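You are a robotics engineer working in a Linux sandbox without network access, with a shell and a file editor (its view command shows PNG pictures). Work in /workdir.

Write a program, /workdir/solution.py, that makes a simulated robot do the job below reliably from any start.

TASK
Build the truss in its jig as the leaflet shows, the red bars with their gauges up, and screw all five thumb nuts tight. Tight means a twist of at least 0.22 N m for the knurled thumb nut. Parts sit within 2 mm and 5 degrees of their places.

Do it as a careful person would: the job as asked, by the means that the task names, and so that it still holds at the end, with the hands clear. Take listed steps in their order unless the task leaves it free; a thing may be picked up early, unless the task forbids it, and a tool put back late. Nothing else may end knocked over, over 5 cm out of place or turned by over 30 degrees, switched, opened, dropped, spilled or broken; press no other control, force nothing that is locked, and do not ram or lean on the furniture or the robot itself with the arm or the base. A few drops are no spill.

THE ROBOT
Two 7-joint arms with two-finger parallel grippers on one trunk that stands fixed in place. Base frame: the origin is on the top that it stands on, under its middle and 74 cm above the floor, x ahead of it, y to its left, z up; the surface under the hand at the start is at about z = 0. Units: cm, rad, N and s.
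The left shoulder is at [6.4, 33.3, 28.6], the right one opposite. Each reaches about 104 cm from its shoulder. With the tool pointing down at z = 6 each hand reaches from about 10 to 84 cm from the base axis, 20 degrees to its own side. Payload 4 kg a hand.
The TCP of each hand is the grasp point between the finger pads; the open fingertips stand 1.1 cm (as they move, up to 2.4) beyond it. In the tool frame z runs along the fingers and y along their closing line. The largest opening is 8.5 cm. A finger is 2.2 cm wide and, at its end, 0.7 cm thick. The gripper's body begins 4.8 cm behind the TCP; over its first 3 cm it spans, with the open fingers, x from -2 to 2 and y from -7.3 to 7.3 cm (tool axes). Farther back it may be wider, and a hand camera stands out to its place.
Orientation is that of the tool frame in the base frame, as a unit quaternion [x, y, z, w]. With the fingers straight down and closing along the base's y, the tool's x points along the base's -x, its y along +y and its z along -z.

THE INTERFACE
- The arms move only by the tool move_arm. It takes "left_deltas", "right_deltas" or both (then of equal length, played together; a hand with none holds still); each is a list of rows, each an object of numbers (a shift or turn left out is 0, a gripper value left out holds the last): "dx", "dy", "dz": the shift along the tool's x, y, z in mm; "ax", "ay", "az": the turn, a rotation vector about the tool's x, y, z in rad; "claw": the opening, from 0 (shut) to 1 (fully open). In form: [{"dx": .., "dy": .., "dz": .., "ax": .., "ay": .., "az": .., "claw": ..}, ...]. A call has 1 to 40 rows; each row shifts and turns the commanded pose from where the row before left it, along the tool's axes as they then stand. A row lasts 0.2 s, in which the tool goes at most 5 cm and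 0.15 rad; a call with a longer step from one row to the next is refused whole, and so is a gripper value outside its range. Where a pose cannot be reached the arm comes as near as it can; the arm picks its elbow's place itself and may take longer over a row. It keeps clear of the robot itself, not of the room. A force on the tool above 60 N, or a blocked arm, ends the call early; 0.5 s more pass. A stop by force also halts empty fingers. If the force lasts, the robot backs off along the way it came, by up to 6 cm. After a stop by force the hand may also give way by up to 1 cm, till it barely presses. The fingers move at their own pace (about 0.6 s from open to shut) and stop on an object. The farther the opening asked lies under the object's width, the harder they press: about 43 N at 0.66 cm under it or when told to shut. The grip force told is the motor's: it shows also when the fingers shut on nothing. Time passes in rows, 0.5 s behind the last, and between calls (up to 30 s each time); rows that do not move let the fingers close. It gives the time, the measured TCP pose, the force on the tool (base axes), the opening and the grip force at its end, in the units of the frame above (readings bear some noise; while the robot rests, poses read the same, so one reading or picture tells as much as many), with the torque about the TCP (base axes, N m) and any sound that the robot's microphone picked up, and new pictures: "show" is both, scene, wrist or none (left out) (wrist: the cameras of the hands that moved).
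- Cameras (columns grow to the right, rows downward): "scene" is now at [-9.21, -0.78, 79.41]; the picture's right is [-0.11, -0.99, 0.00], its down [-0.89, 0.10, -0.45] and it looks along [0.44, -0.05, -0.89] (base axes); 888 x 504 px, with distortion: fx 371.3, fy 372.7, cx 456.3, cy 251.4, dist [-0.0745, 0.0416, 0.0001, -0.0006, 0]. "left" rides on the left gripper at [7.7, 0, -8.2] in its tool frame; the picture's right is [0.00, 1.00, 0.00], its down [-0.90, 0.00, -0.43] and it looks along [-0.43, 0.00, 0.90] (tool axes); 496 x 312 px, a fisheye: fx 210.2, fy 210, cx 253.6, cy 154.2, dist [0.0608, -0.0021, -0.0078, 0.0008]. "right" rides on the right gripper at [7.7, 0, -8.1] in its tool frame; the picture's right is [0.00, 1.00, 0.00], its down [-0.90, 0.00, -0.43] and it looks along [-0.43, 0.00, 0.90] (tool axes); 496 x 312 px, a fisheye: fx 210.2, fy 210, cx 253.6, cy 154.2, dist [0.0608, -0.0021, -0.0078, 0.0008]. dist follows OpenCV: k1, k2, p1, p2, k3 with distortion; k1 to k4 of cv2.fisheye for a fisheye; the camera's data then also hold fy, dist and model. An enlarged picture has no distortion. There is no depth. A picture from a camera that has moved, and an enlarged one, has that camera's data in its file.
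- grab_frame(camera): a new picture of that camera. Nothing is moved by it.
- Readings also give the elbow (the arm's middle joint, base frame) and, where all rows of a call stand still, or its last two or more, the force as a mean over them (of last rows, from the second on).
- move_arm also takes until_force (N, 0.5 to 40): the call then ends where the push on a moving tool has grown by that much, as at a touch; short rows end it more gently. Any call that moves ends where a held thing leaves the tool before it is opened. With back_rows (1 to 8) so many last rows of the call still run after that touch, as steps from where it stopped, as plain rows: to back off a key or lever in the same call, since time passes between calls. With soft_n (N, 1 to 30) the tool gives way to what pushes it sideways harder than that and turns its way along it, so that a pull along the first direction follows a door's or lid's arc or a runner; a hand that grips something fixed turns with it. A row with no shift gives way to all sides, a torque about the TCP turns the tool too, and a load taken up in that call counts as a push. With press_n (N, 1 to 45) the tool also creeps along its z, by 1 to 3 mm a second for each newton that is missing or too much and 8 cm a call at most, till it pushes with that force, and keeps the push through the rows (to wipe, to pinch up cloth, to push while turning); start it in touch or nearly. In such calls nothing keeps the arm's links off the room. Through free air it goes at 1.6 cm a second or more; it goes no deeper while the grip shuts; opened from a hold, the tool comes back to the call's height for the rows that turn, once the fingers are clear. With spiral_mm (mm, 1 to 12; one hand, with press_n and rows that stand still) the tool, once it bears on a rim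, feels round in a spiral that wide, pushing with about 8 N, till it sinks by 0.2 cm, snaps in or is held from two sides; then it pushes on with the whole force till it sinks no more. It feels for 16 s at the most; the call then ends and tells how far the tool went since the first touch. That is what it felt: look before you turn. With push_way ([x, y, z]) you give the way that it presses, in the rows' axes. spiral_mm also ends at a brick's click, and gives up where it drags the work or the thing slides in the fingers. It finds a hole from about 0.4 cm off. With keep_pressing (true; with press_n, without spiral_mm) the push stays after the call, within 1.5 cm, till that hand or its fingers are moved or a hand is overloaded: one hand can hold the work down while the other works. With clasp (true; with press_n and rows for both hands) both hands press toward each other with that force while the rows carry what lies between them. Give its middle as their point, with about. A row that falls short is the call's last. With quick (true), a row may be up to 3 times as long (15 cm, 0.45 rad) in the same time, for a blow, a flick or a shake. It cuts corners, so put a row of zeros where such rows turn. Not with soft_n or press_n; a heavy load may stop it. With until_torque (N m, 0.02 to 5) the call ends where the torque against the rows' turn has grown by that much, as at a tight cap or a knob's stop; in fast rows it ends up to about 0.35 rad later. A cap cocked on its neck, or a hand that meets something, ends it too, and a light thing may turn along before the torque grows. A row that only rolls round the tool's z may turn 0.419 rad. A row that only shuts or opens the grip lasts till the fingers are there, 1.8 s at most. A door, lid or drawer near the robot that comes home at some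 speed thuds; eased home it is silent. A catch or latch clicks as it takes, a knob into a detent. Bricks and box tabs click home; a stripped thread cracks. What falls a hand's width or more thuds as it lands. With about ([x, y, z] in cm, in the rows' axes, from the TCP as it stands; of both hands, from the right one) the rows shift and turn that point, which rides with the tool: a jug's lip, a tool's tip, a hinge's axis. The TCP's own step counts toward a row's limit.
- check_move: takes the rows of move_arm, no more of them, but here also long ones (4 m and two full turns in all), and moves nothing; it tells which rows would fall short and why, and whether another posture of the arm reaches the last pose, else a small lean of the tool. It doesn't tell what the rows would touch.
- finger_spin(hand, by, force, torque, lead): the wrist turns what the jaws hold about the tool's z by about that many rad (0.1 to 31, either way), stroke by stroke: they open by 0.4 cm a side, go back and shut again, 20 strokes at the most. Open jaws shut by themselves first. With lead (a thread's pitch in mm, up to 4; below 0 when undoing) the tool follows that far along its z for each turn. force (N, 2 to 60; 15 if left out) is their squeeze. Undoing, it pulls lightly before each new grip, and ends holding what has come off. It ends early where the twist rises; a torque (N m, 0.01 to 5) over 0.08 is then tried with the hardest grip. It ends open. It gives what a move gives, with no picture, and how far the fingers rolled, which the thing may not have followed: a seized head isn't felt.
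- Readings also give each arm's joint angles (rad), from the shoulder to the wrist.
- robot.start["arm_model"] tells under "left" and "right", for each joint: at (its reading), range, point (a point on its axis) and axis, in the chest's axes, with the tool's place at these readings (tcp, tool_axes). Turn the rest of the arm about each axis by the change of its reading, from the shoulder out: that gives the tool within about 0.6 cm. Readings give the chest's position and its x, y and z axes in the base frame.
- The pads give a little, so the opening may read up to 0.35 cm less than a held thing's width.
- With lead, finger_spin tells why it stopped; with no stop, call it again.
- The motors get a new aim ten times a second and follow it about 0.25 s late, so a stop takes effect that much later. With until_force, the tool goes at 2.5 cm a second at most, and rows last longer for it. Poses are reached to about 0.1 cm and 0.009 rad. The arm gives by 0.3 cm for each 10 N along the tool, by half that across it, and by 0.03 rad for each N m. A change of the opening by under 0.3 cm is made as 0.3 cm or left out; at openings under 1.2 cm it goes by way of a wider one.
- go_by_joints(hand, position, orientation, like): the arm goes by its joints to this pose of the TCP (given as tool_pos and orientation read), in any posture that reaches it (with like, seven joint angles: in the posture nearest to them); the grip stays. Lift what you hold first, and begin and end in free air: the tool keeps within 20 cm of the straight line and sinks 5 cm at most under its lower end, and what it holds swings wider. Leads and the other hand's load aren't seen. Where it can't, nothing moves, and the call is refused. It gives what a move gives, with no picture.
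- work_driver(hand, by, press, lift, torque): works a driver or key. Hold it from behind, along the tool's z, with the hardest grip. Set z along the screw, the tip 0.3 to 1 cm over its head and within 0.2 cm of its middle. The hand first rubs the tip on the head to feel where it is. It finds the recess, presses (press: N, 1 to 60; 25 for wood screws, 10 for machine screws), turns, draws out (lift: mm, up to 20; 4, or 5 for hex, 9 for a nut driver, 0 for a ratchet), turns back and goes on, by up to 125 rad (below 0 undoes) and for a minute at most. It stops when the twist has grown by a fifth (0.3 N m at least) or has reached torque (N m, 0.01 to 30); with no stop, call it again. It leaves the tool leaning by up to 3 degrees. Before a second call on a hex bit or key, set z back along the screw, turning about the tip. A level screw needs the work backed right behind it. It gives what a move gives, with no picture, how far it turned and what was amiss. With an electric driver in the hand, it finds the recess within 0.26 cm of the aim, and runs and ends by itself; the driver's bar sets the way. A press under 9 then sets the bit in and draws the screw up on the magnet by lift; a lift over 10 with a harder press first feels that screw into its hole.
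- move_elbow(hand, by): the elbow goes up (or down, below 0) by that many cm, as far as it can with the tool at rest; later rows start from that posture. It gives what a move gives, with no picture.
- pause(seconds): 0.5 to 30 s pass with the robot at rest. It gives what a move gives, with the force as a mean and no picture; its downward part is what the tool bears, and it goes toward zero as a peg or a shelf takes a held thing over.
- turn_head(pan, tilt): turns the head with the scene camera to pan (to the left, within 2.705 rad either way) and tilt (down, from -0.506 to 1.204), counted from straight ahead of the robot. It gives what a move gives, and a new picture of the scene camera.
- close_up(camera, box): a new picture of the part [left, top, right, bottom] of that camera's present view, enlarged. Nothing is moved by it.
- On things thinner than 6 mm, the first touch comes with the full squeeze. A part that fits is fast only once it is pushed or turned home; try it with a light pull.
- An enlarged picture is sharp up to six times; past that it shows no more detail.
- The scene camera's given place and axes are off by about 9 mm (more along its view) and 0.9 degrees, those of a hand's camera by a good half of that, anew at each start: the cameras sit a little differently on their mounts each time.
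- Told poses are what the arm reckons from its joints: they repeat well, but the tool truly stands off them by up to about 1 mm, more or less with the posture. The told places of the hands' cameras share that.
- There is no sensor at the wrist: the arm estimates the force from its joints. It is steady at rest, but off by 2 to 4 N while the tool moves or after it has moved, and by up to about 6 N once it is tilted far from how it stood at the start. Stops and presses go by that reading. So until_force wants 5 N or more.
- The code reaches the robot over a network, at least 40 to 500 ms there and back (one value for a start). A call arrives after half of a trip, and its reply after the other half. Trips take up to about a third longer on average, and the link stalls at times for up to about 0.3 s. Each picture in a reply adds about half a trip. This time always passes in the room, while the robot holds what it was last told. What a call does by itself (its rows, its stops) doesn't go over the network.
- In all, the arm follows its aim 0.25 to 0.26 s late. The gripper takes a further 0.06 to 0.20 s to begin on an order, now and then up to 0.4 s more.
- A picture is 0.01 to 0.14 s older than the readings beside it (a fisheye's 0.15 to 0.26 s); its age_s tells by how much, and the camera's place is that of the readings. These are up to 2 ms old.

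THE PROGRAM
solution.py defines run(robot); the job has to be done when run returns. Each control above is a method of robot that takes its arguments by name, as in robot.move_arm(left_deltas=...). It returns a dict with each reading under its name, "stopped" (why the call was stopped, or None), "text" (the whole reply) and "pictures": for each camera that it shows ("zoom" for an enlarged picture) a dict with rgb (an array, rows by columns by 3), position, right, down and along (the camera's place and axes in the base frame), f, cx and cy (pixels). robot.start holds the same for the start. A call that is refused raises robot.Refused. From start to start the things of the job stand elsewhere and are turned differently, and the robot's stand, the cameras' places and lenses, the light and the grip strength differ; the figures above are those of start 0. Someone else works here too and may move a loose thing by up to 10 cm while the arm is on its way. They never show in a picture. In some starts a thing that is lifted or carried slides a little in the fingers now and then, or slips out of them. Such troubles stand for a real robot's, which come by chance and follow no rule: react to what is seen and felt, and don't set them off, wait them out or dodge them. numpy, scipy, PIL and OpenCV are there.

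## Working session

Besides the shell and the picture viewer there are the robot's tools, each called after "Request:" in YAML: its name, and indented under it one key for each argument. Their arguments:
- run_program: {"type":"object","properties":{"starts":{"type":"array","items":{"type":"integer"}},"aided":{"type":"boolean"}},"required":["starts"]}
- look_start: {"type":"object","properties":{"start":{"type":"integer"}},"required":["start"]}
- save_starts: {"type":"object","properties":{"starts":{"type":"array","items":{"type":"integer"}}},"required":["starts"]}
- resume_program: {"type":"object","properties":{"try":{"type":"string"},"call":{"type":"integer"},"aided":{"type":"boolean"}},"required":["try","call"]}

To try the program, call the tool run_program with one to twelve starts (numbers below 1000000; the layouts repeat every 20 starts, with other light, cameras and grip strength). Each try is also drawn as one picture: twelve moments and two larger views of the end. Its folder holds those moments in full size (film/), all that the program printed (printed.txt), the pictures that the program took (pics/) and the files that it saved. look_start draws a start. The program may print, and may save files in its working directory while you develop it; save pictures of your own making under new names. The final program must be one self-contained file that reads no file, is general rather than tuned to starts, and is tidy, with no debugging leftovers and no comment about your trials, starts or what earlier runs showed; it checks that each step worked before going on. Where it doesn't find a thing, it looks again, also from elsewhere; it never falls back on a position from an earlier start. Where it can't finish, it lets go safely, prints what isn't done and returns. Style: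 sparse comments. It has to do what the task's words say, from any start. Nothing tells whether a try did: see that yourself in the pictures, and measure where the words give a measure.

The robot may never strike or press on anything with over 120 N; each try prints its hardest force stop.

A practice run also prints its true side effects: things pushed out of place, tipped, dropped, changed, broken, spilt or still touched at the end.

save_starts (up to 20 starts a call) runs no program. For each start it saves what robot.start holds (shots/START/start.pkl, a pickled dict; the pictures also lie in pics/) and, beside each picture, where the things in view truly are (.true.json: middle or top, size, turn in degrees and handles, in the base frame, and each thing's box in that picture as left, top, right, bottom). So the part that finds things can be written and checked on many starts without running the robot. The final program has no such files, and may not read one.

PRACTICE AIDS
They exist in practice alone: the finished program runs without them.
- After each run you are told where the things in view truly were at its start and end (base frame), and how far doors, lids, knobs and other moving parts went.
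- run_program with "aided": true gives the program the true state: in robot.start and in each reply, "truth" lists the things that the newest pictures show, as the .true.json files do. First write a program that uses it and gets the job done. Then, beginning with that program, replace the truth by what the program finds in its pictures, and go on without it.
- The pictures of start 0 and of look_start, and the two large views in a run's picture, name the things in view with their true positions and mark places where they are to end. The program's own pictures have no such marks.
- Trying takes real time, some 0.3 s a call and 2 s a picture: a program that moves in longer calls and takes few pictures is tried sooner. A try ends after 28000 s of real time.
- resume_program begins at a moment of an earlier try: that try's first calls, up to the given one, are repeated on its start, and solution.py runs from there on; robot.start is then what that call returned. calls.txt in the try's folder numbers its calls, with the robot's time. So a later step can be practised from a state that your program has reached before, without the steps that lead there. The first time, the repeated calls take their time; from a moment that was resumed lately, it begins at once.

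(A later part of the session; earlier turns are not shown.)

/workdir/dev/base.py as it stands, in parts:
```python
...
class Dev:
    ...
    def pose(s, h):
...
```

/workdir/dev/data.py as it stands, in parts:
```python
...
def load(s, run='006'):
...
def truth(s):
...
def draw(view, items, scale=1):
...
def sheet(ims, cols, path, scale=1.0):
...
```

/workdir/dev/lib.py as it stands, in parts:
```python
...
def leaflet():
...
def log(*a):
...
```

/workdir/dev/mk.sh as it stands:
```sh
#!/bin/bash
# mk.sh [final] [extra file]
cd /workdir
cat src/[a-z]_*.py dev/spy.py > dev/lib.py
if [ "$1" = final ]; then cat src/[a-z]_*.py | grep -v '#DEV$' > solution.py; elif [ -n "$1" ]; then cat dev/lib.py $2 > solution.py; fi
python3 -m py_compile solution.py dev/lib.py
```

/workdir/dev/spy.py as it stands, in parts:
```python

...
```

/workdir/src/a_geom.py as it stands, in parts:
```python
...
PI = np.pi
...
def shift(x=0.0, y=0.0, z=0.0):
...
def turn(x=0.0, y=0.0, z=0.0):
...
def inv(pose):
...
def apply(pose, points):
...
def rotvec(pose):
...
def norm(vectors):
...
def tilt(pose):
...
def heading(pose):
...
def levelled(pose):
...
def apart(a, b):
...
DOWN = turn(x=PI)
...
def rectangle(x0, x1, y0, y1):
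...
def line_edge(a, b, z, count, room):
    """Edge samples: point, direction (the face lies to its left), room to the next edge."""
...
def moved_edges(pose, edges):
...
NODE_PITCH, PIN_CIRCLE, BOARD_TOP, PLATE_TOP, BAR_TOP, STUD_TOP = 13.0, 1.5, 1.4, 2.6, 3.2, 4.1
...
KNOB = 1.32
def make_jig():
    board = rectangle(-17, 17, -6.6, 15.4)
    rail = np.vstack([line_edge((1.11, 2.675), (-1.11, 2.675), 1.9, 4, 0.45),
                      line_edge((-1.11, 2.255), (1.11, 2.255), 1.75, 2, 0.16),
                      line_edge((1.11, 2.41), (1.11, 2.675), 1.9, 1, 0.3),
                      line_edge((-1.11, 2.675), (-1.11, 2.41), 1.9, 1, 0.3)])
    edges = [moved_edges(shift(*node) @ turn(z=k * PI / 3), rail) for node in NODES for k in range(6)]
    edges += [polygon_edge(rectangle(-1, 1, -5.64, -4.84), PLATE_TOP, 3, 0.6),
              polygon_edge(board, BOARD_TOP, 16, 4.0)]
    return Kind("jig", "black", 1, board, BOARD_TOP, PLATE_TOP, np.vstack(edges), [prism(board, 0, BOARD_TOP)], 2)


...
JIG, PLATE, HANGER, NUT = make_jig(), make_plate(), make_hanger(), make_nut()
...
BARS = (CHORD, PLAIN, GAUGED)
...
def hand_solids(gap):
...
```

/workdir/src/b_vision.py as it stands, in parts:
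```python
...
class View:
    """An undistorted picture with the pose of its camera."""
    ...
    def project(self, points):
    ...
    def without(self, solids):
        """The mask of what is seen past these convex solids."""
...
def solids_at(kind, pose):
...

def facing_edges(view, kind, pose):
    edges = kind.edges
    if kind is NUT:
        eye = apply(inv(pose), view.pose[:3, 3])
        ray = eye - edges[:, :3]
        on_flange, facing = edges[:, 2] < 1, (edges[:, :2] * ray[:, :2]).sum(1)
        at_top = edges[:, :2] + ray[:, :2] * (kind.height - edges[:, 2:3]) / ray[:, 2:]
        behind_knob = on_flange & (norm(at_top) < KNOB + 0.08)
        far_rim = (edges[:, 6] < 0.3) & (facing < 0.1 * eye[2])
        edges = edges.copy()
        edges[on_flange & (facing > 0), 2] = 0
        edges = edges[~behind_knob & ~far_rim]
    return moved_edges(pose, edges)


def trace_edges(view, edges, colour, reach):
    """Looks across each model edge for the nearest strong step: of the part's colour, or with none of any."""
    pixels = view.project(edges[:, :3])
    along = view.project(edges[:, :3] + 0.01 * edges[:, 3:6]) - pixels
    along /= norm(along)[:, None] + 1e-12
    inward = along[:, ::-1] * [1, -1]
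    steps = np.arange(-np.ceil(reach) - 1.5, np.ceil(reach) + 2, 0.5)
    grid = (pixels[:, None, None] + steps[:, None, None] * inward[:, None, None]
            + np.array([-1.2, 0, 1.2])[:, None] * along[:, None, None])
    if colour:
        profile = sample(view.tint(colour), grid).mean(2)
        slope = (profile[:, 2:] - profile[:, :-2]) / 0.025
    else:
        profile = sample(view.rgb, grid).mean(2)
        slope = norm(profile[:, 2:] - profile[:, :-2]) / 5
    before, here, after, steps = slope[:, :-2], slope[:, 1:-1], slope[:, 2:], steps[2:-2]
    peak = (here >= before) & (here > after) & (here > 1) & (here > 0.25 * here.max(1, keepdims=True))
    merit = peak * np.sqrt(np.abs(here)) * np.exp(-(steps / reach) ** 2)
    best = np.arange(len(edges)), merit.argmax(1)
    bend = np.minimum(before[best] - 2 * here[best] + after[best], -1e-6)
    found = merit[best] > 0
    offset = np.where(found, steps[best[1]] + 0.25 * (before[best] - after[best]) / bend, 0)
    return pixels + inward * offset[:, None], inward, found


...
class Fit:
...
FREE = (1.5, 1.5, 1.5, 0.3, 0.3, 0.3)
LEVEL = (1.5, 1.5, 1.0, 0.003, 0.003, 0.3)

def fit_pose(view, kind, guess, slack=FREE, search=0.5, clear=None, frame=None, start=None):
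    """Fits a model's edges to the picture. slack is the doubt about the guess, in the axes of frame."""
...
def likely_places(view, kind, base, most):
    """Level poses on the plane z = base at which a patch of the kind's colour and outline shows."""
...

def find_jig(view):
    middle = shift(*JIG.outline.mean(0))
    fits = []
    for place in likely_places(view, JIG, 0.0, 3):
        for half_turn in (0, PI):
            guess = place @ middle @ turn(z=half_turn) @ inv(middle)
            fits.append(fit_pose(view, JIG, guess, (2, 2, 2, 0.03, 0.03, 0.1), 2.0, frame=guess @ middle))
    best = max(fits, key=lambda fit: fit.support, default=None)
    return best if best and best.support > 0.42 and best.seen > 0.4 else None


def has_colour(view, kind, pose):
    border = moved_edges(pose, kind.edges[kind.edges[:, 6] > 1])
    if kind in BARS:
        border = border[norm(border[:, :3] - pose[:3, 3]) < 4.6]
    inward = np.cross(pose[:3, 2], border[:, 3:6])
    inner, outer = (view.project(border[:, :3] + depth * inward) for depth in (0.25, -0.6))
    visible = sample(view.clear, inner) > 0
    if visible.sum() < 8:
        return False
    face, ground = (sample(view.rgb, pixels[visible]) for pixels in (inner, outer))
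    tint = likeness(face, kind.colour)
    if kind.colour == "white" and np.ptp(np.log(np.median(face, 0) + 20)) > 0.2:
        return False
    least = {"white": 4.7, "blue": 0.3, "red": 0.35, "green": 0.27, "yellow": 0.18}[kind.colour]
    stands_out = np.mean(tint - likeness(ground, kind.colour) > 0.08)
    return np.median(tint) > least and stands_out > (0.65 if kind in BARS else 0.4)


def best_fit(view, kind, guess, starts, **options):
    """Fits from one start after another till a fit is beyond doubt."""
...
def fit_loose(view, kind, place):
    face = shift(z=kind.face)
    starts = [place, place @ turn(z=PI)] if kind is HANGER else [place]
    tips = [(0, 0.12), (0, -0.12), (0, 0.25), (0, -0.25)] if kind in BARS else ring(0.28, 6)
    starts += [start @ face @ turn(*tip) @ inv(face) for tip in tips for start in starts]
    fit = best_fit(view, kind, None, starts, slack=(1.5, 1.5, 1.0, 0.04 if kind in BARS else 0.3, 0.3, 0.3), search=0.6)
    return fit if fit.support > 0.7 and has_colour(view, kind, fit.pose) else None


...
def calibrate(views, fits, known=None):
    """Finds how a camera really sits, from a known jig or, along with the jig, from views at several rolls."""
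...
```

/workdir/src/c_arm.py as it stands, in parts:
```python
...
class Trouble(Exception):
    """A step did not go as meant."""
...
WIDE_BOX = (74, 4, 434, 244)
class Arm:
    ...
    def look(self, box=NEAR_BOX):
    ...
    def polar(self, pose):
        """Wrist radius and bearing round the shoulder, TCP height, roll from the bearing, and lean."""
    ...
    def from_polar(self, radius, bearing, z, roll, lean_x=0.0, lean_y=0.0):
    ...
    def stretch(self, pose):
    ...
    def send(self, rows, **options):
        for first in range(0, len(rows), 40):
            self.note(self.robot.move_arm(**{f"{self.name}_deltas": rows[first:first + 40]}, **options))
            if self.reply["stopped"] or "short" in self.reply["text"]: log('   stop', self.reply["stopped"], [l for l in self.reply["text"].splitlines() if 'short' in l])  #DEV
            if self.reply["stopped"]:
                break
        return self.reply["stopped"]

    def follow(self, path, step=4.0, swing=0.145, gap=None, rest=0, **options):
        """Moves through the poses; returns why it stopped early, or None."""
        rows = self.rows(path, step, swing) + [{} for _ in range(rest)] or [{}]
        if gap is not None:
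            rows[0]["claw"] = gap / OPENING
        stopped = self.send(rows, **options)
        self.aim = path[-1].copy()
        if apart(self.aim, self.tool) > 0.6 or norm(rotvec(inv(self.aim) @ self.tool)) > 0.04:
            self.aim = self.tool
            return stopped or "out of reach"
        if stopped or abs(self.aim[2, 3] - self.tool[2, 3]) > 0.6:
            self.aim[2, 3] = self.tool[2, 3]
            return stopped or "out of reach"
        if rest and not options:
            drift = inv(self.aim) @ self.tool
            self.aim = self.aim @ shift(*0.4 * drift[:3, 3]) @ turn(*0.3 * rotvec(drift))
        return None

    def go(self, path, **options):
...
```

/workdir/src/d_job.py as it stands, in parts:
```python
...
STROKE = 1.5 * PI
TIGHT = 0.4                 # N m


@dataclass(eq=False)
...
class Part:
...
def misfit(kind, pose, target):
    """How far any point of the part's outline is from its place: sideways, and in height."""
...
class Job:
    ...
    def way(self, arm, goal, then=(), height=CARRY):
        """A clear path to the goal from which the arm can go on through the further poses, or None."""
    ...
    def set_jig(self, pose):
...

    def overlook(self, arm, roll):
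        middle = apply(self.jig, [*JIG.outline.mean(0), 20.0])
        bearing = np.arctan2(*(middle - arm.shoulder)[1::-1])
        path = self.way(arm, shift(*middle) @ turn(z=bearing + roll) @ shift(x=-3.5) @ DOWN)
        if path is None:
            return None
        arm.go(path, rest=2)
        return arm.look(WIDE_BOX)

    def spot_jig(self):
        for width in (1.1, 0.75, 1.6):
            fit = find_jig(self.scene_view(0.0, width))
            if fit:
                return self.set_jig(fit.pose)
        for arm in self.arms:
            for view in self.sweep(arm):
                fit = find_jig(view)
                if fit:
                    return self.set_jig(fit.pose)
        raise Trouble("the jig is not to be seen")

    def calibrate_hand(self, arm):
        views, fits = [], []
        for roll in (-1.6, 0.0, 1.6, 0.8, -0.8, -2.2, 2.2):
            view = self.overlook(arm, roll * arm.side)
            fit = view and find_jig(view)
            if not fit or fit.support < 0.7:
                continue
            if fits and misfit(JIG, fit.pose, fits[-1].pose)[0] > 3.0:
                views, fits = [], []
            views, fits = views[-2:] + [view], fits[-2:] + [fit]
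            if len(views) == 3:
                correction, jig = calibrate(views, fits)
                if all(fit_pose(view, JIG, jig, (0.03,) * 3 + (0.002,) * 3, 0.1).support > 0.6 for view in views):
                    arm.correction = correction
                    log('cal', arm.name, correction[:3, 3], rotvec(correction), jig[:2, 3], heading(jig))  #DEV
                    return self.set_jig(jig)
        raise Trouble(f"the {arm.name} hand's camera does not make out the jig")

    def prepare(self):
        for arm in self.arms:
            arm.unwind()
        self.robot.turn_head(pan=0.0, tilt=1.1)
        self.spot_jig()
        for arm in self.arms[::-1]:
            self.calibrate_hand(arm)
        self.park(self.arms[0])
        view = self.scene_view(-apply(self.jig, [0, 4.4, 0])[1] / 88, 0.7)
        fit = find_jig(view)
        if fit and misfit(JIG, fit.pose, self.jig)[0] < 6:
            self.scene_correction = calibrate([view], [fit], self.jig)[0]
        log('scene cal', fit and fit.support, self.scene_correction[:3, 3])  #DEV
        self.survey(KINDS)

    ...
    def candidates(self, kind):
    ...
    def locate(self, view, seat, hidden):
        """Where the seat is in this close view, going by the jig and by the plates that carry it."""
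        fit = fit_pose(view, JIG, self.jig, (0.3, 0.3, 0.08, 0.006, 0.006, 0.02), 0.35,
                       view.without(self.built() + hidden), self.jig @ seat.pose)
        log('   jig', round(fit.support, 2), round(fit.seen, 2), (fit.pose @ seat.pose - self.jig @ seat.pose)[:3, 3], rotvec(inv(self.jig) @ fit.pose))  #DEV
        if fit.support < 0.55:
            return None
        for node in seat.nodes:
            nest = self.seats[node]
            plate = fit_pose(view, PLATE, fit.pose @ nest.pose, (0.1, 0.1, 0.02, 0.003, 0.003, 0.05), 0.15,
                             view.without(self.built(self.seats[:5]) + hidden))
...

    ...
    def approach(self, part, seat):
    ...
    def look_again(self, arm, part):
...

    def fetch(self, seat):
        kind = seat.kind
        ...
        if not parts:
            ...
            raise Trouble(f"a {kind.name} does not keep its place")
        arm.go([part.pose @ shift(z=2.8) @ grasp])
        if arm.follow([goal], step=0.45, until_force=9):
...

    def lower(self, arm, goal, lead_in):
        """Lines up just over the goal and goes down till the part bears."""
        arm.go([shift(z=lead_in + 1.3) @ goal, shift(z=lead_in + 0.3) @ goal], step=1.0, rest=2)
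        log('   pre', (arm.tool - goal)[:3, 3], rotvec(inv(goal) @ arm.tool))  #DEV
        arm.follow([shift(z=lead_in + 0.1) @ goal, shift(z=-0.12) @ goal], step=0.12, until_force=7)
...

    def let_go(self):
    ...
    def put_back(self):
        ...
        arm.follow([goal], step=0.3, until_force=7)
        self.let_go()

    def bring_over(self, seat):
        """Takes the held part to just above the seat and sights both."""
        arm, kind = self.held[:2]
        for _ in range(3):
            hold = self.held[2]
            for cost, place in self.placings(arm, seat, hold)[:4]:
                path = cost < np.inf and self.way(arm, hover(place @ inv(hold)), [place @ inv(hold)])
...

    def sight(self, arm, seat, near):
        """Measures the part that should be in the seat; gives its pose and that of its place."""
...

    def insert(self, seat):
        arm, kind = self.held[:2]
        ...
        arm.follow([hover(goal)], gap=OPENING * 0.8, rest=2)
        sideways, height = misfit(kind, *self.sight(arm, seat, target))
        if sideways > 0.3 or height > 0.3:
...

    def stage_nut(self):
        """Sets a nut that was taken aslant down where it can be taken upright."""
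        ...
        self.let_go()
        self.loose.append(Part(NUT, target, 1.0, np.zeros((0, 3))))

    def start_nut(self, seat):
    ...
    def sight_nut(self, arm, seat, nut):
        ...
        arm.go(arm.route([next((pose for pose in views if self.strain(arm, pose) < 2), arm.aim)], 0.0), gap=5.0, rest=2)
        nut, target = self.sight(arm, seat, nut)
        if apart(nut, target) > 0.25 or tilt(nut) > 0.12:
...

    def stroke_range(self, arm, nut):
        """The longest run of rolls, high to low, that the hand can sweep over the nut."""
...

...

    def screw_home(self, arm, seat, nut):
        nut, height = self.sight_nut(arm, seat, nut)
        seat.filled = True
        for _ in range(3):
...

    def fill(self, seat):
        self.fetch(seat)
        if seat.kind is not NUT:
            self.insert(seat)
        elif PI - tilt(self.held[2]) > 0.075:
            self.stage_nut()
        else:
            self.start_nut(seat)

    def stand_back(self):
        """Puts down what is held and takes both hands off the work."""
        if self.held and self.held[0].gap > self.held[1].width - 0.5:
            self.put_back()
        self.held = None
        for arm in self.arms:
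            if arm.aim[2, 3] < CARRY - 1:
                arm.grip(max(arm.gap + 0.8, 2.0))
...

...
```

```bash
cd /workdir; grep -v found runs/007_start0/log.txt | cut -c1-170 | head -42; grep -E "stop|REFUSED|check" runs/007_start3/log.txt | cut -c1-250 | sort -k2 | uniq -f1 | head -8
```

```text
17/38 cal right [ 0.334  0.026 -0.257] [-0.005 -0.008  0.004] [31.806  0.587] 2.9894700393526827
28/59 cal left [0.642 0.064 1.075] [-0.009 -0.004 -0.   ] [31.868  0.406] 2.9859479758830787
30/65 scene cal 0.543859649122807 [-0.517  2.112 -0.864]
32/65 seat 0 gusset plate
32/65   options 119 [(0.76, 'right', 0.0), (0.91, 'right', 0.0), (0.94, 'right', 0.0)]
35/80    look 1.0 [43.041 19.674  0.692] [-0.71   0.278  0.2  ] [ 0.021 -0.01   0.   ] 0.288
38/85   grip right 4.4 42.2 [ 0.019  0.058 -0.025] [0.3, 0.0, 1.1] [0.827, 0.923, -0.065, 1.389, -0.218, 0.616, 0.262]
41/88    hold 0.93 0.79 [-0.165  0.084 -0.038] [ 0.005  0.001 -0.001] gap 4.4
41/88    jig 0.97 0.36 [-0.009  0.228  0.066] [ 0.001 -0.005  0.004]
42/90    pre [-0.023 -0.009  0.887] [-0.003  0.004  0.003]
43/93    stop stopped in row 9 (right hand): the force on the tool changed by as much as was asked; the commanded pose now lies on the row's line, as far along as the too
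43/93    low [ 0.027 -0.079  0.057] [0.003 0.    0.003] [0.1, -1.6, 1.4] [0.731, 0.775, 0.075, 1.646, -0.08, 0.73, 0.276]
44/93    hold 0.92 0.79 [-0.027 -0.001  0.026] [ 0.001 -0.     0.002] gap 4.4
44/93    height 0.09
48/97    jig 0.97 0.33 [-0.     0.23   0.062] [ 0.002 -0.005  0.004]
48/97    sight 0.84 1.0 (array([0.18, 0.37]), array([-0.078, -0.129,  0.092])) 0.117
48/97 TROUBLE the gusset plate does not sit in its place
51/102 seat 0 gusset plate
51/102   options 126 [(0.47, 'left', 0.0), (0.48, 'left', 0.0), (0.52, 'right', 0.0)]
54/108    look 0.9 [44.682 -1.457  1.396] [-0.964  0.308  0.31 ] [ 0.121 -0.002  0.018] 0.048
57/113   grip left 4.4 42.2 [-0.06   0.036 -0.248] [-0.4, 0.3, 4.8] [0.752, 0.822, 0.061, 1.527, -0.079, 0.84, 0.548]
60/114    hold 0.96 0.78 [ 0.31  -0.129  0.136] [0.006 0.043 0.002] gap 4.4
60/114    jig 0.34 0.25 [-0.002 -0.084 -0.019] [0.    0.004 0.002]
63/117   jig again 0.9689922480620154 [ 0.019 -0.035 -0.023]
66/120    hold 0.97 0.78 [-0.014 -0.004  0.013] [ 0.001 -0.002 -0.   ] gap 4.4
66/120    jig 0.41 0.26 [-0.02  -0.129 -0.045] [-0.    -0.001 -0.001]
69/122   jig again 0.96875 [ 0.019  0.037 -0.02 ]
72/125    hold 0.96 0.78 [-0.002 -0.     0.002] [ 0. -0. -0.] gap 4.4
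72/125    jig 0.4 0.26 [-0.029 -0.111 -0.038] [ 0.    -0.     0.005]
75/128   jig again 0.96875 [-0.036  0.004 -0.029]
75/128 TROUBLE the jig cannot be made out
78/133    stop stopped in row 9 (left hand): the force on the tool changed by as much as was asked; the commanded pose now lies on the row's line, as far along as the too
85/143 seat 0 gusset plate
85/143   options 126 [(0.44, 'left', 0.0), (0.46, 'right', 0.0), (0.46, 'right', 0.0)]
88/150    look 0.91 [44.628 -1.61   1.345] [-1.002  0.155  0.236] [0.087 0.037 0.013] 0.047
91/154   grip left 4.4 34.5 [ 0.097 -0.01  -0.267] [0.9, 0.0, 2.7] [0.799, 0.817, 0.159, 1.545, -0.201, 0.824, -0.398]
94/157    hold 0.97 0.79 [ 0.124 -0.127  0.153] [0.009 0.051 0.005] gap 4.4
94/157    jig 0.42 0.26 [-0.011 -0.214 -0.018] [-0.001 -0.001  0.   ]
97/160   jig again 0.9609375 [-0.035  0.005 -0.018]
100/163    hold 0.91 0.79 [-0.016 -0.007  0.002] [ 0.003 -0.008 -0.   ] gap 4.4
100/163    jig 0.92 0.43 [0.045 0.008 0.075] [ 0.002 -0.004 -0.001]
101/165    pre [0.017 0.005 0.88 ] [0.005 0.002 0.003]
343/465    stop stopped in row 10 (left hand): the force on the tool changed by as much as was asked; the commanded pose now lies on the row's line, as far along as the tool got []
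222/317    stop stopped in row 9 (left hand): the force on the tool changed by as much as was asked; the commanded pose now lies on the row's line, as far along as the tool got []
340/459 TROUBLE the left arm stopped: out of reach
```

```bash
cd /workdir/dev && cat >> data.py <<'EOF'
import glob, os
def views(run):
    d=glob.glob(f'/workdir/runs/{run}')[0]; out=[]
    with open(d+'/views.pkl','rb') as f:
        while True:
            try: out.append(pickle.load(f))
            except EOFError: break
    pics=sorted(glob.glob(d+'/pics/*_zoom.png'),key=lambda p:int(os.path.basename(p).split('_')[0]))
    for m,p in zip(out,pics): m['file']=p
    if len(out)!=len(pics): print('count mismatch',len(out),len(pics))
    return {m['n']:m for m in out}
def view(m):
    j=json.load(open(m['file'][:-3]+'json')); j['rgb']=cv2.imread(m['file'])[...,::-1]
    v=View(j,np.eye(4)); assert norm(v.told[:3,3]-m['told'][:3,3])<0.01
    v.pose=m['pose']; v.tool=m['tool']
    if v.tool is not None: v.clear=v.without(apply(v.tool,s) for s in hand_solids(m['gap']))
    return v
def true_jig(s):
    tj=[t for t in truth(s) if t['name']=='truss jig'][0]
    return shift(*tj['centre'][:2])@turn(z=np.radians(tj['yaw']))@shift(y=-4.4)
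EOF
cat > t.py <<'EOF'
from data import *
V=views('007_start0'); J=shift(31.868,0.406)@turn(z=2.986); seat=leaflet()[0]
ims=[]
for n in (48,60):
    v=view(V[n])
    near=J@seat.pose
    hid=solids_at(PLATE,near) if n==48 else solids_at(PLATE,v.tool@shift(z=2.6)@DOWN)
    f=fit_pose(v,JIG,J,(0.3,0.3,0.08,0.006,0.006,0.02),0.35,v.without(hid),near)
    it=[(JIG,f.pose,(255,0,255))]
    if n==48:
        p=fit_pose(v,PLATE,f.pose@seat.pose,(.3,.3,.3,.1,.1,.1),0.25); it.append((PLATE,p.pose,(255,0,0))); print(p.support,tilt(p.pose))
    c=(v.project(near[:3,3])*2).astype(int)
    ims.append(draw(v,it,2)[max(c[1]-230,0):c[1]+250,c[0]-250:c[0]+250])
sheet(ims,2,'../v/m.png')
EOF
python3 t.py
```

```text
0.8285714285714286 0.11905030464565708
```

View /workdir/v/m.png

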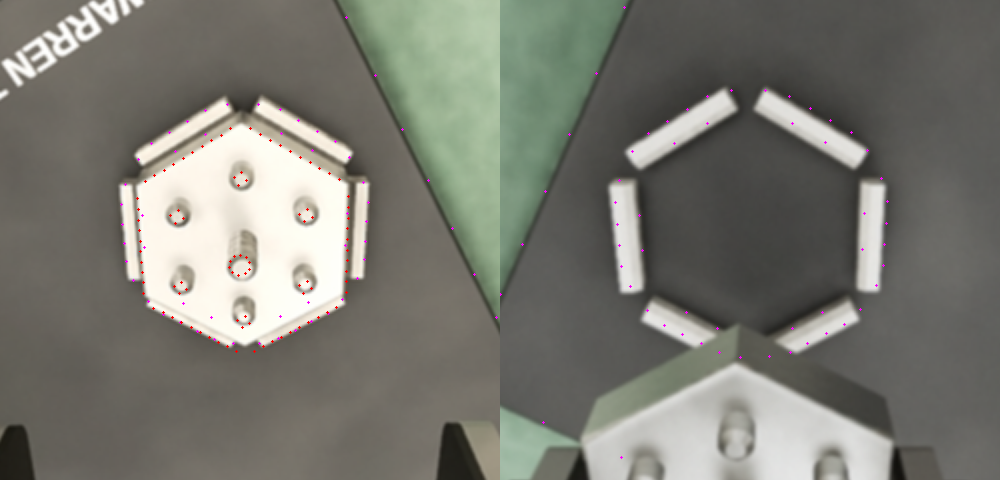

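```bash
cd /workdir && grep -B6 "out of reach" runs/007_start3/log.txt | cut -c1-170; python3 - <<'EOF'
p='src/a_geom.py'; s=open(p).read()
s=s.replace("(-1.11, 2.675), 1.9, 4, 0.45)","(-1.11, 2.675), 1.9, 4, 1.0)")
open(p,'w').write(s)
p='src/b_vision.py'; s=open(p).read()
a=s.index('def facing_edges'); b=s.index('def trace_edges')
s=s[:a]+'''def facing_edges(view, kind, pose):
    edges = kind.edges.copy()
    ray = apply(inv(pose), view.pose[:3, 3]) - edges[:, :3]
    ray /= ray[:, 2:]
    outer, facing = edges[:, 6] > 1, ray[:, 0] * edges[:, 4] - ray[:, 1] * edges[:, 3]
    if kind is NUT:
        behind_knob = outer & (norm(edges[:, :2] + ray[:, :2] * (kind.height - kind.face)) < KNOB + 0.08)
        far_rim = (edges[:, 6] < 0.3) & (facing < 0.08)
        edges[outer & (facing > 0), 2] = 0
        edges = edges[~behind_knob & ~far_rim]
    elif kind is PLATE and abs(pose[2, 3] - BOARD_TOP) < 0.3:
        edges = edges[~outer | (facing > -0.1)]     # the far edges melt into the nest's rails
    return moved_edges(pose, edges)


'''+s[b:]
open(p,'w').write(s)
p='src/d_job.py'; s=open(p).read()
a=s.index('    def overlook('); b=s.index('    def spot_jig')
s=s[:a]+'''    def overlook(self, arm, roll, x=0.0, y=4.4, height=20.0):
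        spot = apply(self.jig, [x, y, height])
        bearing = np.arctan2(*(spot - arm.shoulder)[1::-1])
        goal = shift(*spot) @ turn(z=bearing + roll) @ shift(x=-3.5) @ DOWN
        radius, *rest = arm.polar(goal)
        path = self.way(arm, arm.from_polar(np.clip(radius, 26, 62), *rest))
        if path is None:
            return None
        arm.go(path, rest=2)
        return arm.look(WIDE_BOX)

'''+s[b:]
a=s.index('    def calibrate_hand('); b=s.index('    def prepare')
s=s[:a]+'''    def calibrate_hand(self, arm):
        views, fits = [], []
        for roll, *spot in 3 * JIG_VIEWS:
            view = self.overlook(arm, roll * arm.side, *spot)
            fit = view and find_jig(view, self.jig)
            if not fit or fit.support < 0.7:
                continue
            if misfit(JIG, fit.pose, self.jig)[0] > 4.0:
                views, fits = [], []
            self.set_jig(fit.pose)
            views, fits = views[-4:] + [view], fits[-4:] + [fit]
            if len(views) == len(JIG_VIEWS):
                correction, jig = calibrate(views, fits)
                checks = [fit_pose(view, JIG, jig, STEADY) for view in views]
                log('cal', arm.name, correction[:3, 3], rotvec(correction), jig[:2, 3], round(heading(jig), 4), [(round(c.support, 2), round(misfit(JIG, c.pose, jig)[0], 2)) for c in checks])  #DEV
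                if all(check.support > 0.7 and misfit(JIG, check.pose, jig)[0] < 0.4 for check in checks):
                    arm.correction = correction
                    return self.set_jig(jig)
        raise Trouble(f"the {arm.name} hand's camera does not make out the jig")

'''+s[b:]
s=s.replace('''TIGHT = 0.4                 # N m
''','''TIGHT = 0.4                 # N m
JIG_VIEWS = [(-1.8, 0, 4.4, 22), (-0.9, 9, 3, 13), (0.0, 0, 9, 20), (0.9, -9, 3, 13), (1.8, 0, 1, 16)]   # roll, x, y, z
''')
s=s.replace("fit_pose(view, JIG, self.jig, (0.3, 0.3, 0.08, 0.006, 0.006, 0.02), 0.35,\n                       view","fit_pose(view, JIG, self.jig, STEADY, 0.6, view")
s=s.replace("fit = view and find_jig(view)\n","fit = view and find_jig(view, self.jig)\n").replace('''        fit = find_jig(view)
        if fit and misfit''','''        fit = find_jig(view, self.jig)
        if fit and misfit''')
open(p,'w').write(s)
p='src/b_vision.py'; s=open(p).read()
s=s.replace("LEVEL = (1.5, 1.5, 1.0, 0.003, 0.003, 0.3)","STEADY = (0.4, 0.4, 0.08, 0.006, 0.006, 0.02)")
a=s.index('def find_jig'); b=s.index('def has_colour')
s=s[:a]+'''def find_jig(view, hint=None):
    middle = shift(*JIG.outline.mean(0))

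    def guesses():
        if hint is not None:
            yield hint
        for place in likely_places(view, JIG, 0.0, 3):
            yield from (place, place @ middle @ turn(z=PI) @ inv(middle))

    best = Fit(hint)
    for guess in guesses():
        fit = fit_pose(view, JIG, guess, (2, 2, 2, 0.03, 0.03, 0.1), 2.0, frame=guess @ middle)
        if fit.support > best.support and fit.seen > 0.4:
            best = fit
        if best.support > 0.85:
            break
    return best if best.support > 0.42 else None


'''+s[b:]
open(p,'w').write(s)
EOF
dev/mk.sh dev; cd dev; cat > t.py <<'EOF'
from data import *
import re
for s,J in ((0,shift(31.868,0.406)@turn(z=2.986)),(3,true_jig(3))):
    V=views(f'007_start{s}'); S=leaflet()
    cur=0; out=[]
    for l in open(f'../runs/007_start{s}/log.txt'):
        n=int(l.split('/')[0]); w=l.split()
        if w[1]=='seat': cur=int(w[2])
        if w[1]=='sight' or w[1]=='jig' and w[2]!='again':
            v=view(V[n]); near=J@S[cur].pose
            hid=solids_at(PLATE,near) if V[n]['gap']>5 else solids_at(PLATE,v.tool@shift(z=2.65)@DOWN)
            hid+=[x for q in S[:cur] for x in solids_at(PLATE,J@q.pose)]
            f=fit_pose(v,JIG,J,STEADY,0.6,v.without(hid),near)
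            if w[1]=='jig': out.append(f.support); continue
            p=fit_pose(v,PLATE,f.pose@S[cur].pose,(.3,.3,.3,.1,.1,.1),0.25)
            print(n,p.support,np.round(misfit(PLATE,p.pose,f.pose@S[cur].pose),2),(p.pose-f.pose@S[cur].pose)[:3,3])
    print(np.round(out,2))
EOF
python3 t.py
```

```text
330/449   jig again 0.9572649572649573 [ 0.023  0.009 -0.036]
333/451    hold 0.94 0.77 [-0.    -0.003  0.001] [-0.     0.     0.002] gap 4.39
333/451    jig 0.43 0.22 [ 0.114 -0.045  0.079] [ 0.001 -0.002 -0.001]
336/453   jig again 0.9583333333333334 [-0.006 -0.034 -0.01 ]
339/456    hold 0.93 0.77 [-0.    -0.001  0.001] [ 0.    -0.     0.001] gap 4.39
339/456    jig 0.86 0.18 [0.02  0.012 0.02 ] [0.002 0.002 0.001]
340/459 TROUBLE the left arm stopped: out of reach
48 0.43333333333333335 [0.12 0.13] [ 0.111  0.035 -0.064]
107 0.6710526315789473 [0.25 0.67] [ 0.186 -0.128  0.359]
[0.4  0.35 0.41 0.31 0.48 0.61 0.92 0.94 0.46 0.47 0.41 0.46 0.46 0.45 0.44 0.46 0.41 0.48 0.48 0.45 0.48 0.45 0.45 0.48 0.42 0.45 0.46 0.45 0.44 0.46 0.43
 0.46]
48 0.8 [0.1  0.11] [ 0.068 -0.075 -0.011]
70 0.9 [0.08 0.07] [ 0.011 -0.066 -0.04 ]
92 0.55 [0.12 0.14] [-0.093 -0.001  0.02 ]
245 0.5333333333333333 [0.14 0.18] [-0.045 -0.097  0.019]
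[0.54 0.72 0.77 0.78 0.75 0.7  0.33 0.38 0.32 0.3  0.56 0.4  0.41 1.   0.3  0.41 0.49 0.34 0.36 0.54 0.48 0.5  0.48 0.48 0.45 0.48 0.49 0.52 0.48]
```

```bash
cd /workdir/dev; cat > t.py <<'EOF'
from data import *
ims=[]
for s,J,n,cur in ((0,shift(31.868,0.406)@turn(z=2.986),60,0),(3,true_jig(3),333,2)):
    V=views(f'007_start{s}'); S=leaflet()
    v=view(V[n]); near=J@S[cur].pose
    hid=solids_at(PLATE,v.tool@shift(z=2.65)@DOWN)
    hid+=[x for q in S[:cur] for x in solids_at(PLATE,J@q.pose)]
    cl=v.without(hid)
    f=fit_pose(v,JIG,J,STEADY,0.6,cl,near)
    g=fit_pose(v,JIG,J,FREE,0.6,cl,near)
    print(f.support,g.support,(g.pose@S[cur].pose-near)[:3,3],rotvec(inv(J)@g.pose),v.f,v.centre,rotvec(v.tool@DOWN))
    v.rgb[cl==0]*=0.6
    ims.append(draw(v,[(JIG,f.pose,(255,0,255)),(JIG,g.pose,(255,255,0))],2)[:700])
sheet(ims,2,'../v/m.png',0.7)
EOF
python3 t.py
```

```text
0.41025641025641024 0.3974358974358974 [ 0.243  0.483 -0.591] [ 0.036 -0.079 -0.007] 370.9 [246.4 242.7] [-0.001  0.002 -1.203]
0.5348837209302325 0.35135135135135137 [-0.491 -0.089  0.028] [0.117 0.007 0.007] 370.9 [246.4 242.7] [ 0.     0.012 -0.522]
```

View /workdir/v/m.png

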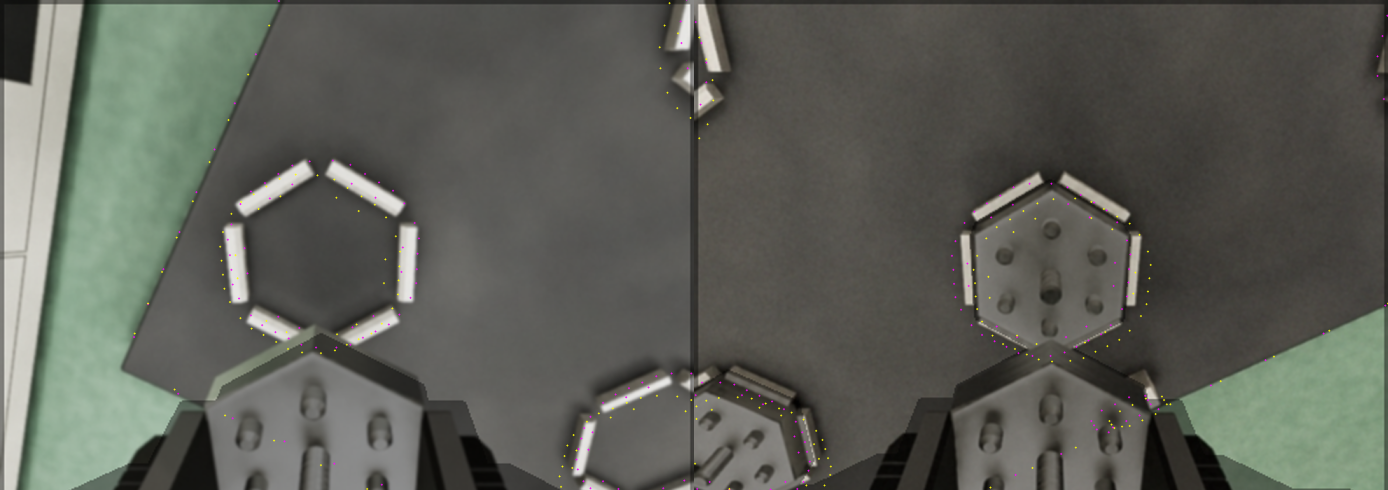

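```bash
cd /workdir && python3 - <<'EOF'
p='src/a_geom.py'; s=open(p).read()
a=s.index('    rail = np.vstack'); b=s.index('    edges = [moved_edges(shift(*node)')
s=s[:a]+'''    rail = np.vstack([line_edge((-1.11, 2.675), (1.11, 2.675), 1.9, 4, 1.0),
                      line_edge((1.11, 2.255), (-1.11, 2.255), 1.75, 2, 0.16),
                      line_edge((1.11, 2.675), (1.11, 2.41), 1.9, 1, 0.3),
                      line_edge((-1.11, 2.41), (-1.11, 2.675), 1.9, 1, 0.3)])
'''+s[b:]
s=s.replace("rectangle(-1, 1, -5.64, -4.84), PLATE_TOP","rectangle(-1, 1, -5.64, -4.84)[::-1], PLATE_TOP")
open(p,'w').write(s)
EOF
dev/mk.sh dev; cd dev; cat > t.py <<'EOF'
from data import *
import re
for s,J in ((0,shift(31.868,0.406)@turn(z=2.986)),(3,true_jig(3))):
    V=views(f'007_start{s}'); S=leaflet()
    cur=0; out=[]
    for l in open(f'../runs/007_start{s}/log.txt'):
        n=int(l.split('/')[0]); w=l.split()
        if w[1]=='seat': cur=int(w[2])
        if w[1]=='sight' or w[1]=='jig' and w[2]!='again':
            v=view(V[n]); near=J@S[cur].pose
            hid=solids_at(PLATE,near) if V[n]['gap']>5 else solids_at(PLATE,v.tool@shift(z=2.65)@DOWN)
            hid+=[x for q in S[:cur] for x in solids_at(PLATE,J@q.pose)]
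            f=fit_pose(v,JIG,J,STEADY,0.6,v.without(hid),near)
            if w[1]=='jig': out.append(f.support); continue
            p=fit_pose(v,PLATE,f.pose@S[cur].pose,(.3,.3,.3,.1,.1,.1),0.25)
            print(n,p.support,np.round(misfit(PLATE,p.pose,f.pose@S[cur].pose),2),(p.pose-f.pose@S[cur].pose)[:3,3])
    print(np.round(out,2))
EOF
python3 t.py
```

```text
48 0.9333333333333333 [0.05 0.06] [-0.04   0.007 -0.033]
107 0.6538461538461539 [0.25 0.67] [ 0.194 -0.12   0.368]
[0.97 0.95 0.94 0.95 0.95 0.96 0.87 0.92 0.89 0.89 0.89 0.87 0.92 0.89 0.9  0.88 0.92 0.91 0.89 0.91 0.89 0.92 0.92 0.89 0.89 0.89 0.89 0.88 0.91 0.88 0.89
 0.96]
48 0.9 [0.1  0.03] [-0.063  0.069  0.009]
70 0.9 [0.03 0.07] [ 0.011 -0.015 -0.045]
92 1.0 [0.07 0.1 ] [ 0.003 -0.052 -0.061]
245 0.9666666666666667 [0.03 0.08] [-0.015  0.003  0.041]
[0.97 0.92 0.72 0.82 0.75 0.69 1.   0.98 1.   0.97 0.98 0.98 0.98 1.   0.98 1.   1.   0.98 0.98 0.99 0.97 0.94 0.92 0.93 0.95 0.9  0.95 0.95 0.92]
```

```bash
cd /workdir && python3 - <<'EOF'
p='src/b_vision.py'; s=open(p).read()
s=s.replace("elif kind is PLATE and abs(pose[2, 3] - BOARD_TOP) < 0.3:","elif kind is PLATE and -0.3 < pose[2, 3] - BOARD_TOP < 0.8:")
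open(p,'w').write(s)
p='src/c_arm.py'; s=open(p).read()
s=s.replace("if rest and not options:","if rest:")
s=s.replace('''log('   stop', self.reply["stopped"], [l''','''log('   stop', (self.reply["stopped"] or '').split(';')[0].replace('the force on the tool changed by as much as was asked', 'touch'), [l''')
open(p,'w').write(s)
p='src/d_job.py'; s=open(p).read()
s=s.replace("step=1.0, rest=2)\n        log('   pre'","step=0.5, rest=2, until_force=12)\n        log('   pre'")
a=s.index('    def sight(self'); b=s.index('    def insert(')
s=s[:a]+'''    def sight(self, arm, seat, lift=0.0):
        """The pose and height over its place of the part in the seat, or None if it does not sit square there."""
        kind, view = seat.kind, arm.look()
        target = self.locate(view, seat, solids_at(kind, shift(z=lift) @ self.jig @ seat.pose))
        if target is None:
            return None
        guess = shift(z=lift) @ target
        fit = best_fit(view, kind, guess, [shift(z=z) @ guess for z in (0, 0.25, -0.25)], search=0.2,
                       slack=(0.2, 0.2, 0.3, 0.02 if kind in BARS else 0.05, 0.05, 0.05))
        sideways, upward = misfit(kind, fit.pose, target)
        log('   sight', round(fit.support, 2), round(fit.seen, 2), round(sideways, 2), round(upward, 2), (fit.pose - target)[:3, 3], round(tilt(fit.pose), 3))  #DEV
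        square = tilt(fit.pose) < 0.12 if kind is NUT else upward < 0.3
        if fit.support < 0.55 or sideways > 0.3 or not square or not has_colour(view, kind, fit.pose, 0.0):
            return None
        return levelled(fit.pose), (fit.pose - target)[2, 3]

    def note_loose(self, kind, pose):
        self.loose.append(Part(kind, pose, 1.0, np.zeros((0, 3))))

'''+s[b:]
a=s.index('        sideways, height = misfit(kind, *self.sight'); b=s.index('    def stage_nut')
s=s[:a]+'''        seat.filled = self.sight(arm, seat) is not None
        if not seat.filled:
            log('TROUBLE not seated')  #DEV
            self.note_loose(kind, target)

'''+s[b:]
s=s.replace("self.loose.append(Part(NUT, target, 1.0, np.zeros((0, 3))))","self.note_loose(NUT, target)")
s=s.replace('''        self.let_go()
        self.screw_home(arm, seat, shift(z=height) @ target)
''','''        self.let_go()
        sighting = self.sight_nut(arm, seat, shift(z=height) @ target)
        if sighting:
            self.screw_home(arm, seat, *sighting)
        else:
            log('TROUBLE nut not on')  #DEV
            self.note_loose(NUT, shift(z=height) @ target)
''')
a=s.index('        nut, target = self.sight(arm, seat, nut)'); b=s.index('    def stroke_range')
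s=s[:a]+'''        return self.sight(arm, seat, nut[2, 3] - BAR_TOP)

'''+s[b:]
s=s.replace('''    def screw_home(self, arm, seat, nut):
        nut, height = self.sight_nut(arm, seat, nut)
''','''    def screw_home(self, arm, seat, nut, height):
''')
s=s.replace('''            nut, height = self.sight_nut(arm, seat, nut)
            if tight''','''            nut, height = self.sight_nut(arm, seat, nut) or (nut, nut[2, 3] - BAR_TOP)
            if tight''')
# split fetch
a=s.index('    def fetch(self'); b=s.index('        arm.go([part.pose @ shift(z=2.8)')
s=s[:a]+'''    def reach_for(self, seat):
        """Brings an open hand over a part for the seat."""
        parts = self.candidates(seat.kind)
        if not parts:
            raise Trouble(f"no {seat.kind.name} is to be found")
        part = parts[0]
        for _ in range(4):
            arm, grasp = self.approach(part, seat)
            planned, part = part.pose @ grasp, self.look_again(arm, part)
            goal = part.pose @ grasp
            if apart(goal, planned) < 2 and norm(rotvec(inv(planned) @ goal)) < 0.2 and arm.stretch(goal) > 24.6:
                return arm, part, grasp
        raise Trouble(f"a {seat.kind.name} does not keep its place")

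    def take(self, arm, part, grasp):
        kind, goal = part.kind, part.pose @ grasp
'''+s[b:]
a=s.index('    def fill(self'); b=s.index('    def stand_back')
s=s[:a]+'''    def fill(self, seat):
        arm, part, grasp = self.reach_for(seat)
        if apart(part.pose, self.jig @ seat.pose) < 0.8:
            sighting = self.sight(arm, seat, part.pose[2, 3] - BAR_TOP if seat.kind is NUT else 0.0)
            if sighting:
                seat.filled = True
                return self.screw_home(arm, seat, *sighting) if seat.kind is NUT else None
        self.take(arm, part, grasp)
        if seat.kind is not NUT:
            self.insert(seat)
        elif PI - tilt(grasp) > 0.075:
            self.stage_nut()
        else:
            self.start_nut(seat)

'''+s[b:]
open(p,'w').write(s)
p='src/b_vision.py'; s=open(p).read()
s=s.replace("def has_colour(view, kind, pose):","def has_colour(view, kind, pose, share):\n    \"\"\"Whether the face has the kind's colour, and stands out by it along this share of its border.\"\"\"")
s=s.replace("stands_out > (0.65 if kind in BARS else 0.4)","stands_out >= share")
s=s.replace("has_colour(view, kind, fit.pose) else None","has_colour(view, kind, fit.pose, 0.65 if kind in BARS else 0.4) else None")
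open(p,'w').write(s)
EOF
dev/mk.sh dev; cd dev; python3 t.py | head -2
```

```text
48 0.9333333333333333 [0.05 0.06] [-0.04   0.007 -0.033]
107 0.7291666666666666 [0.27 0.7 ] [ 0.212 -0.116  0.395]
```

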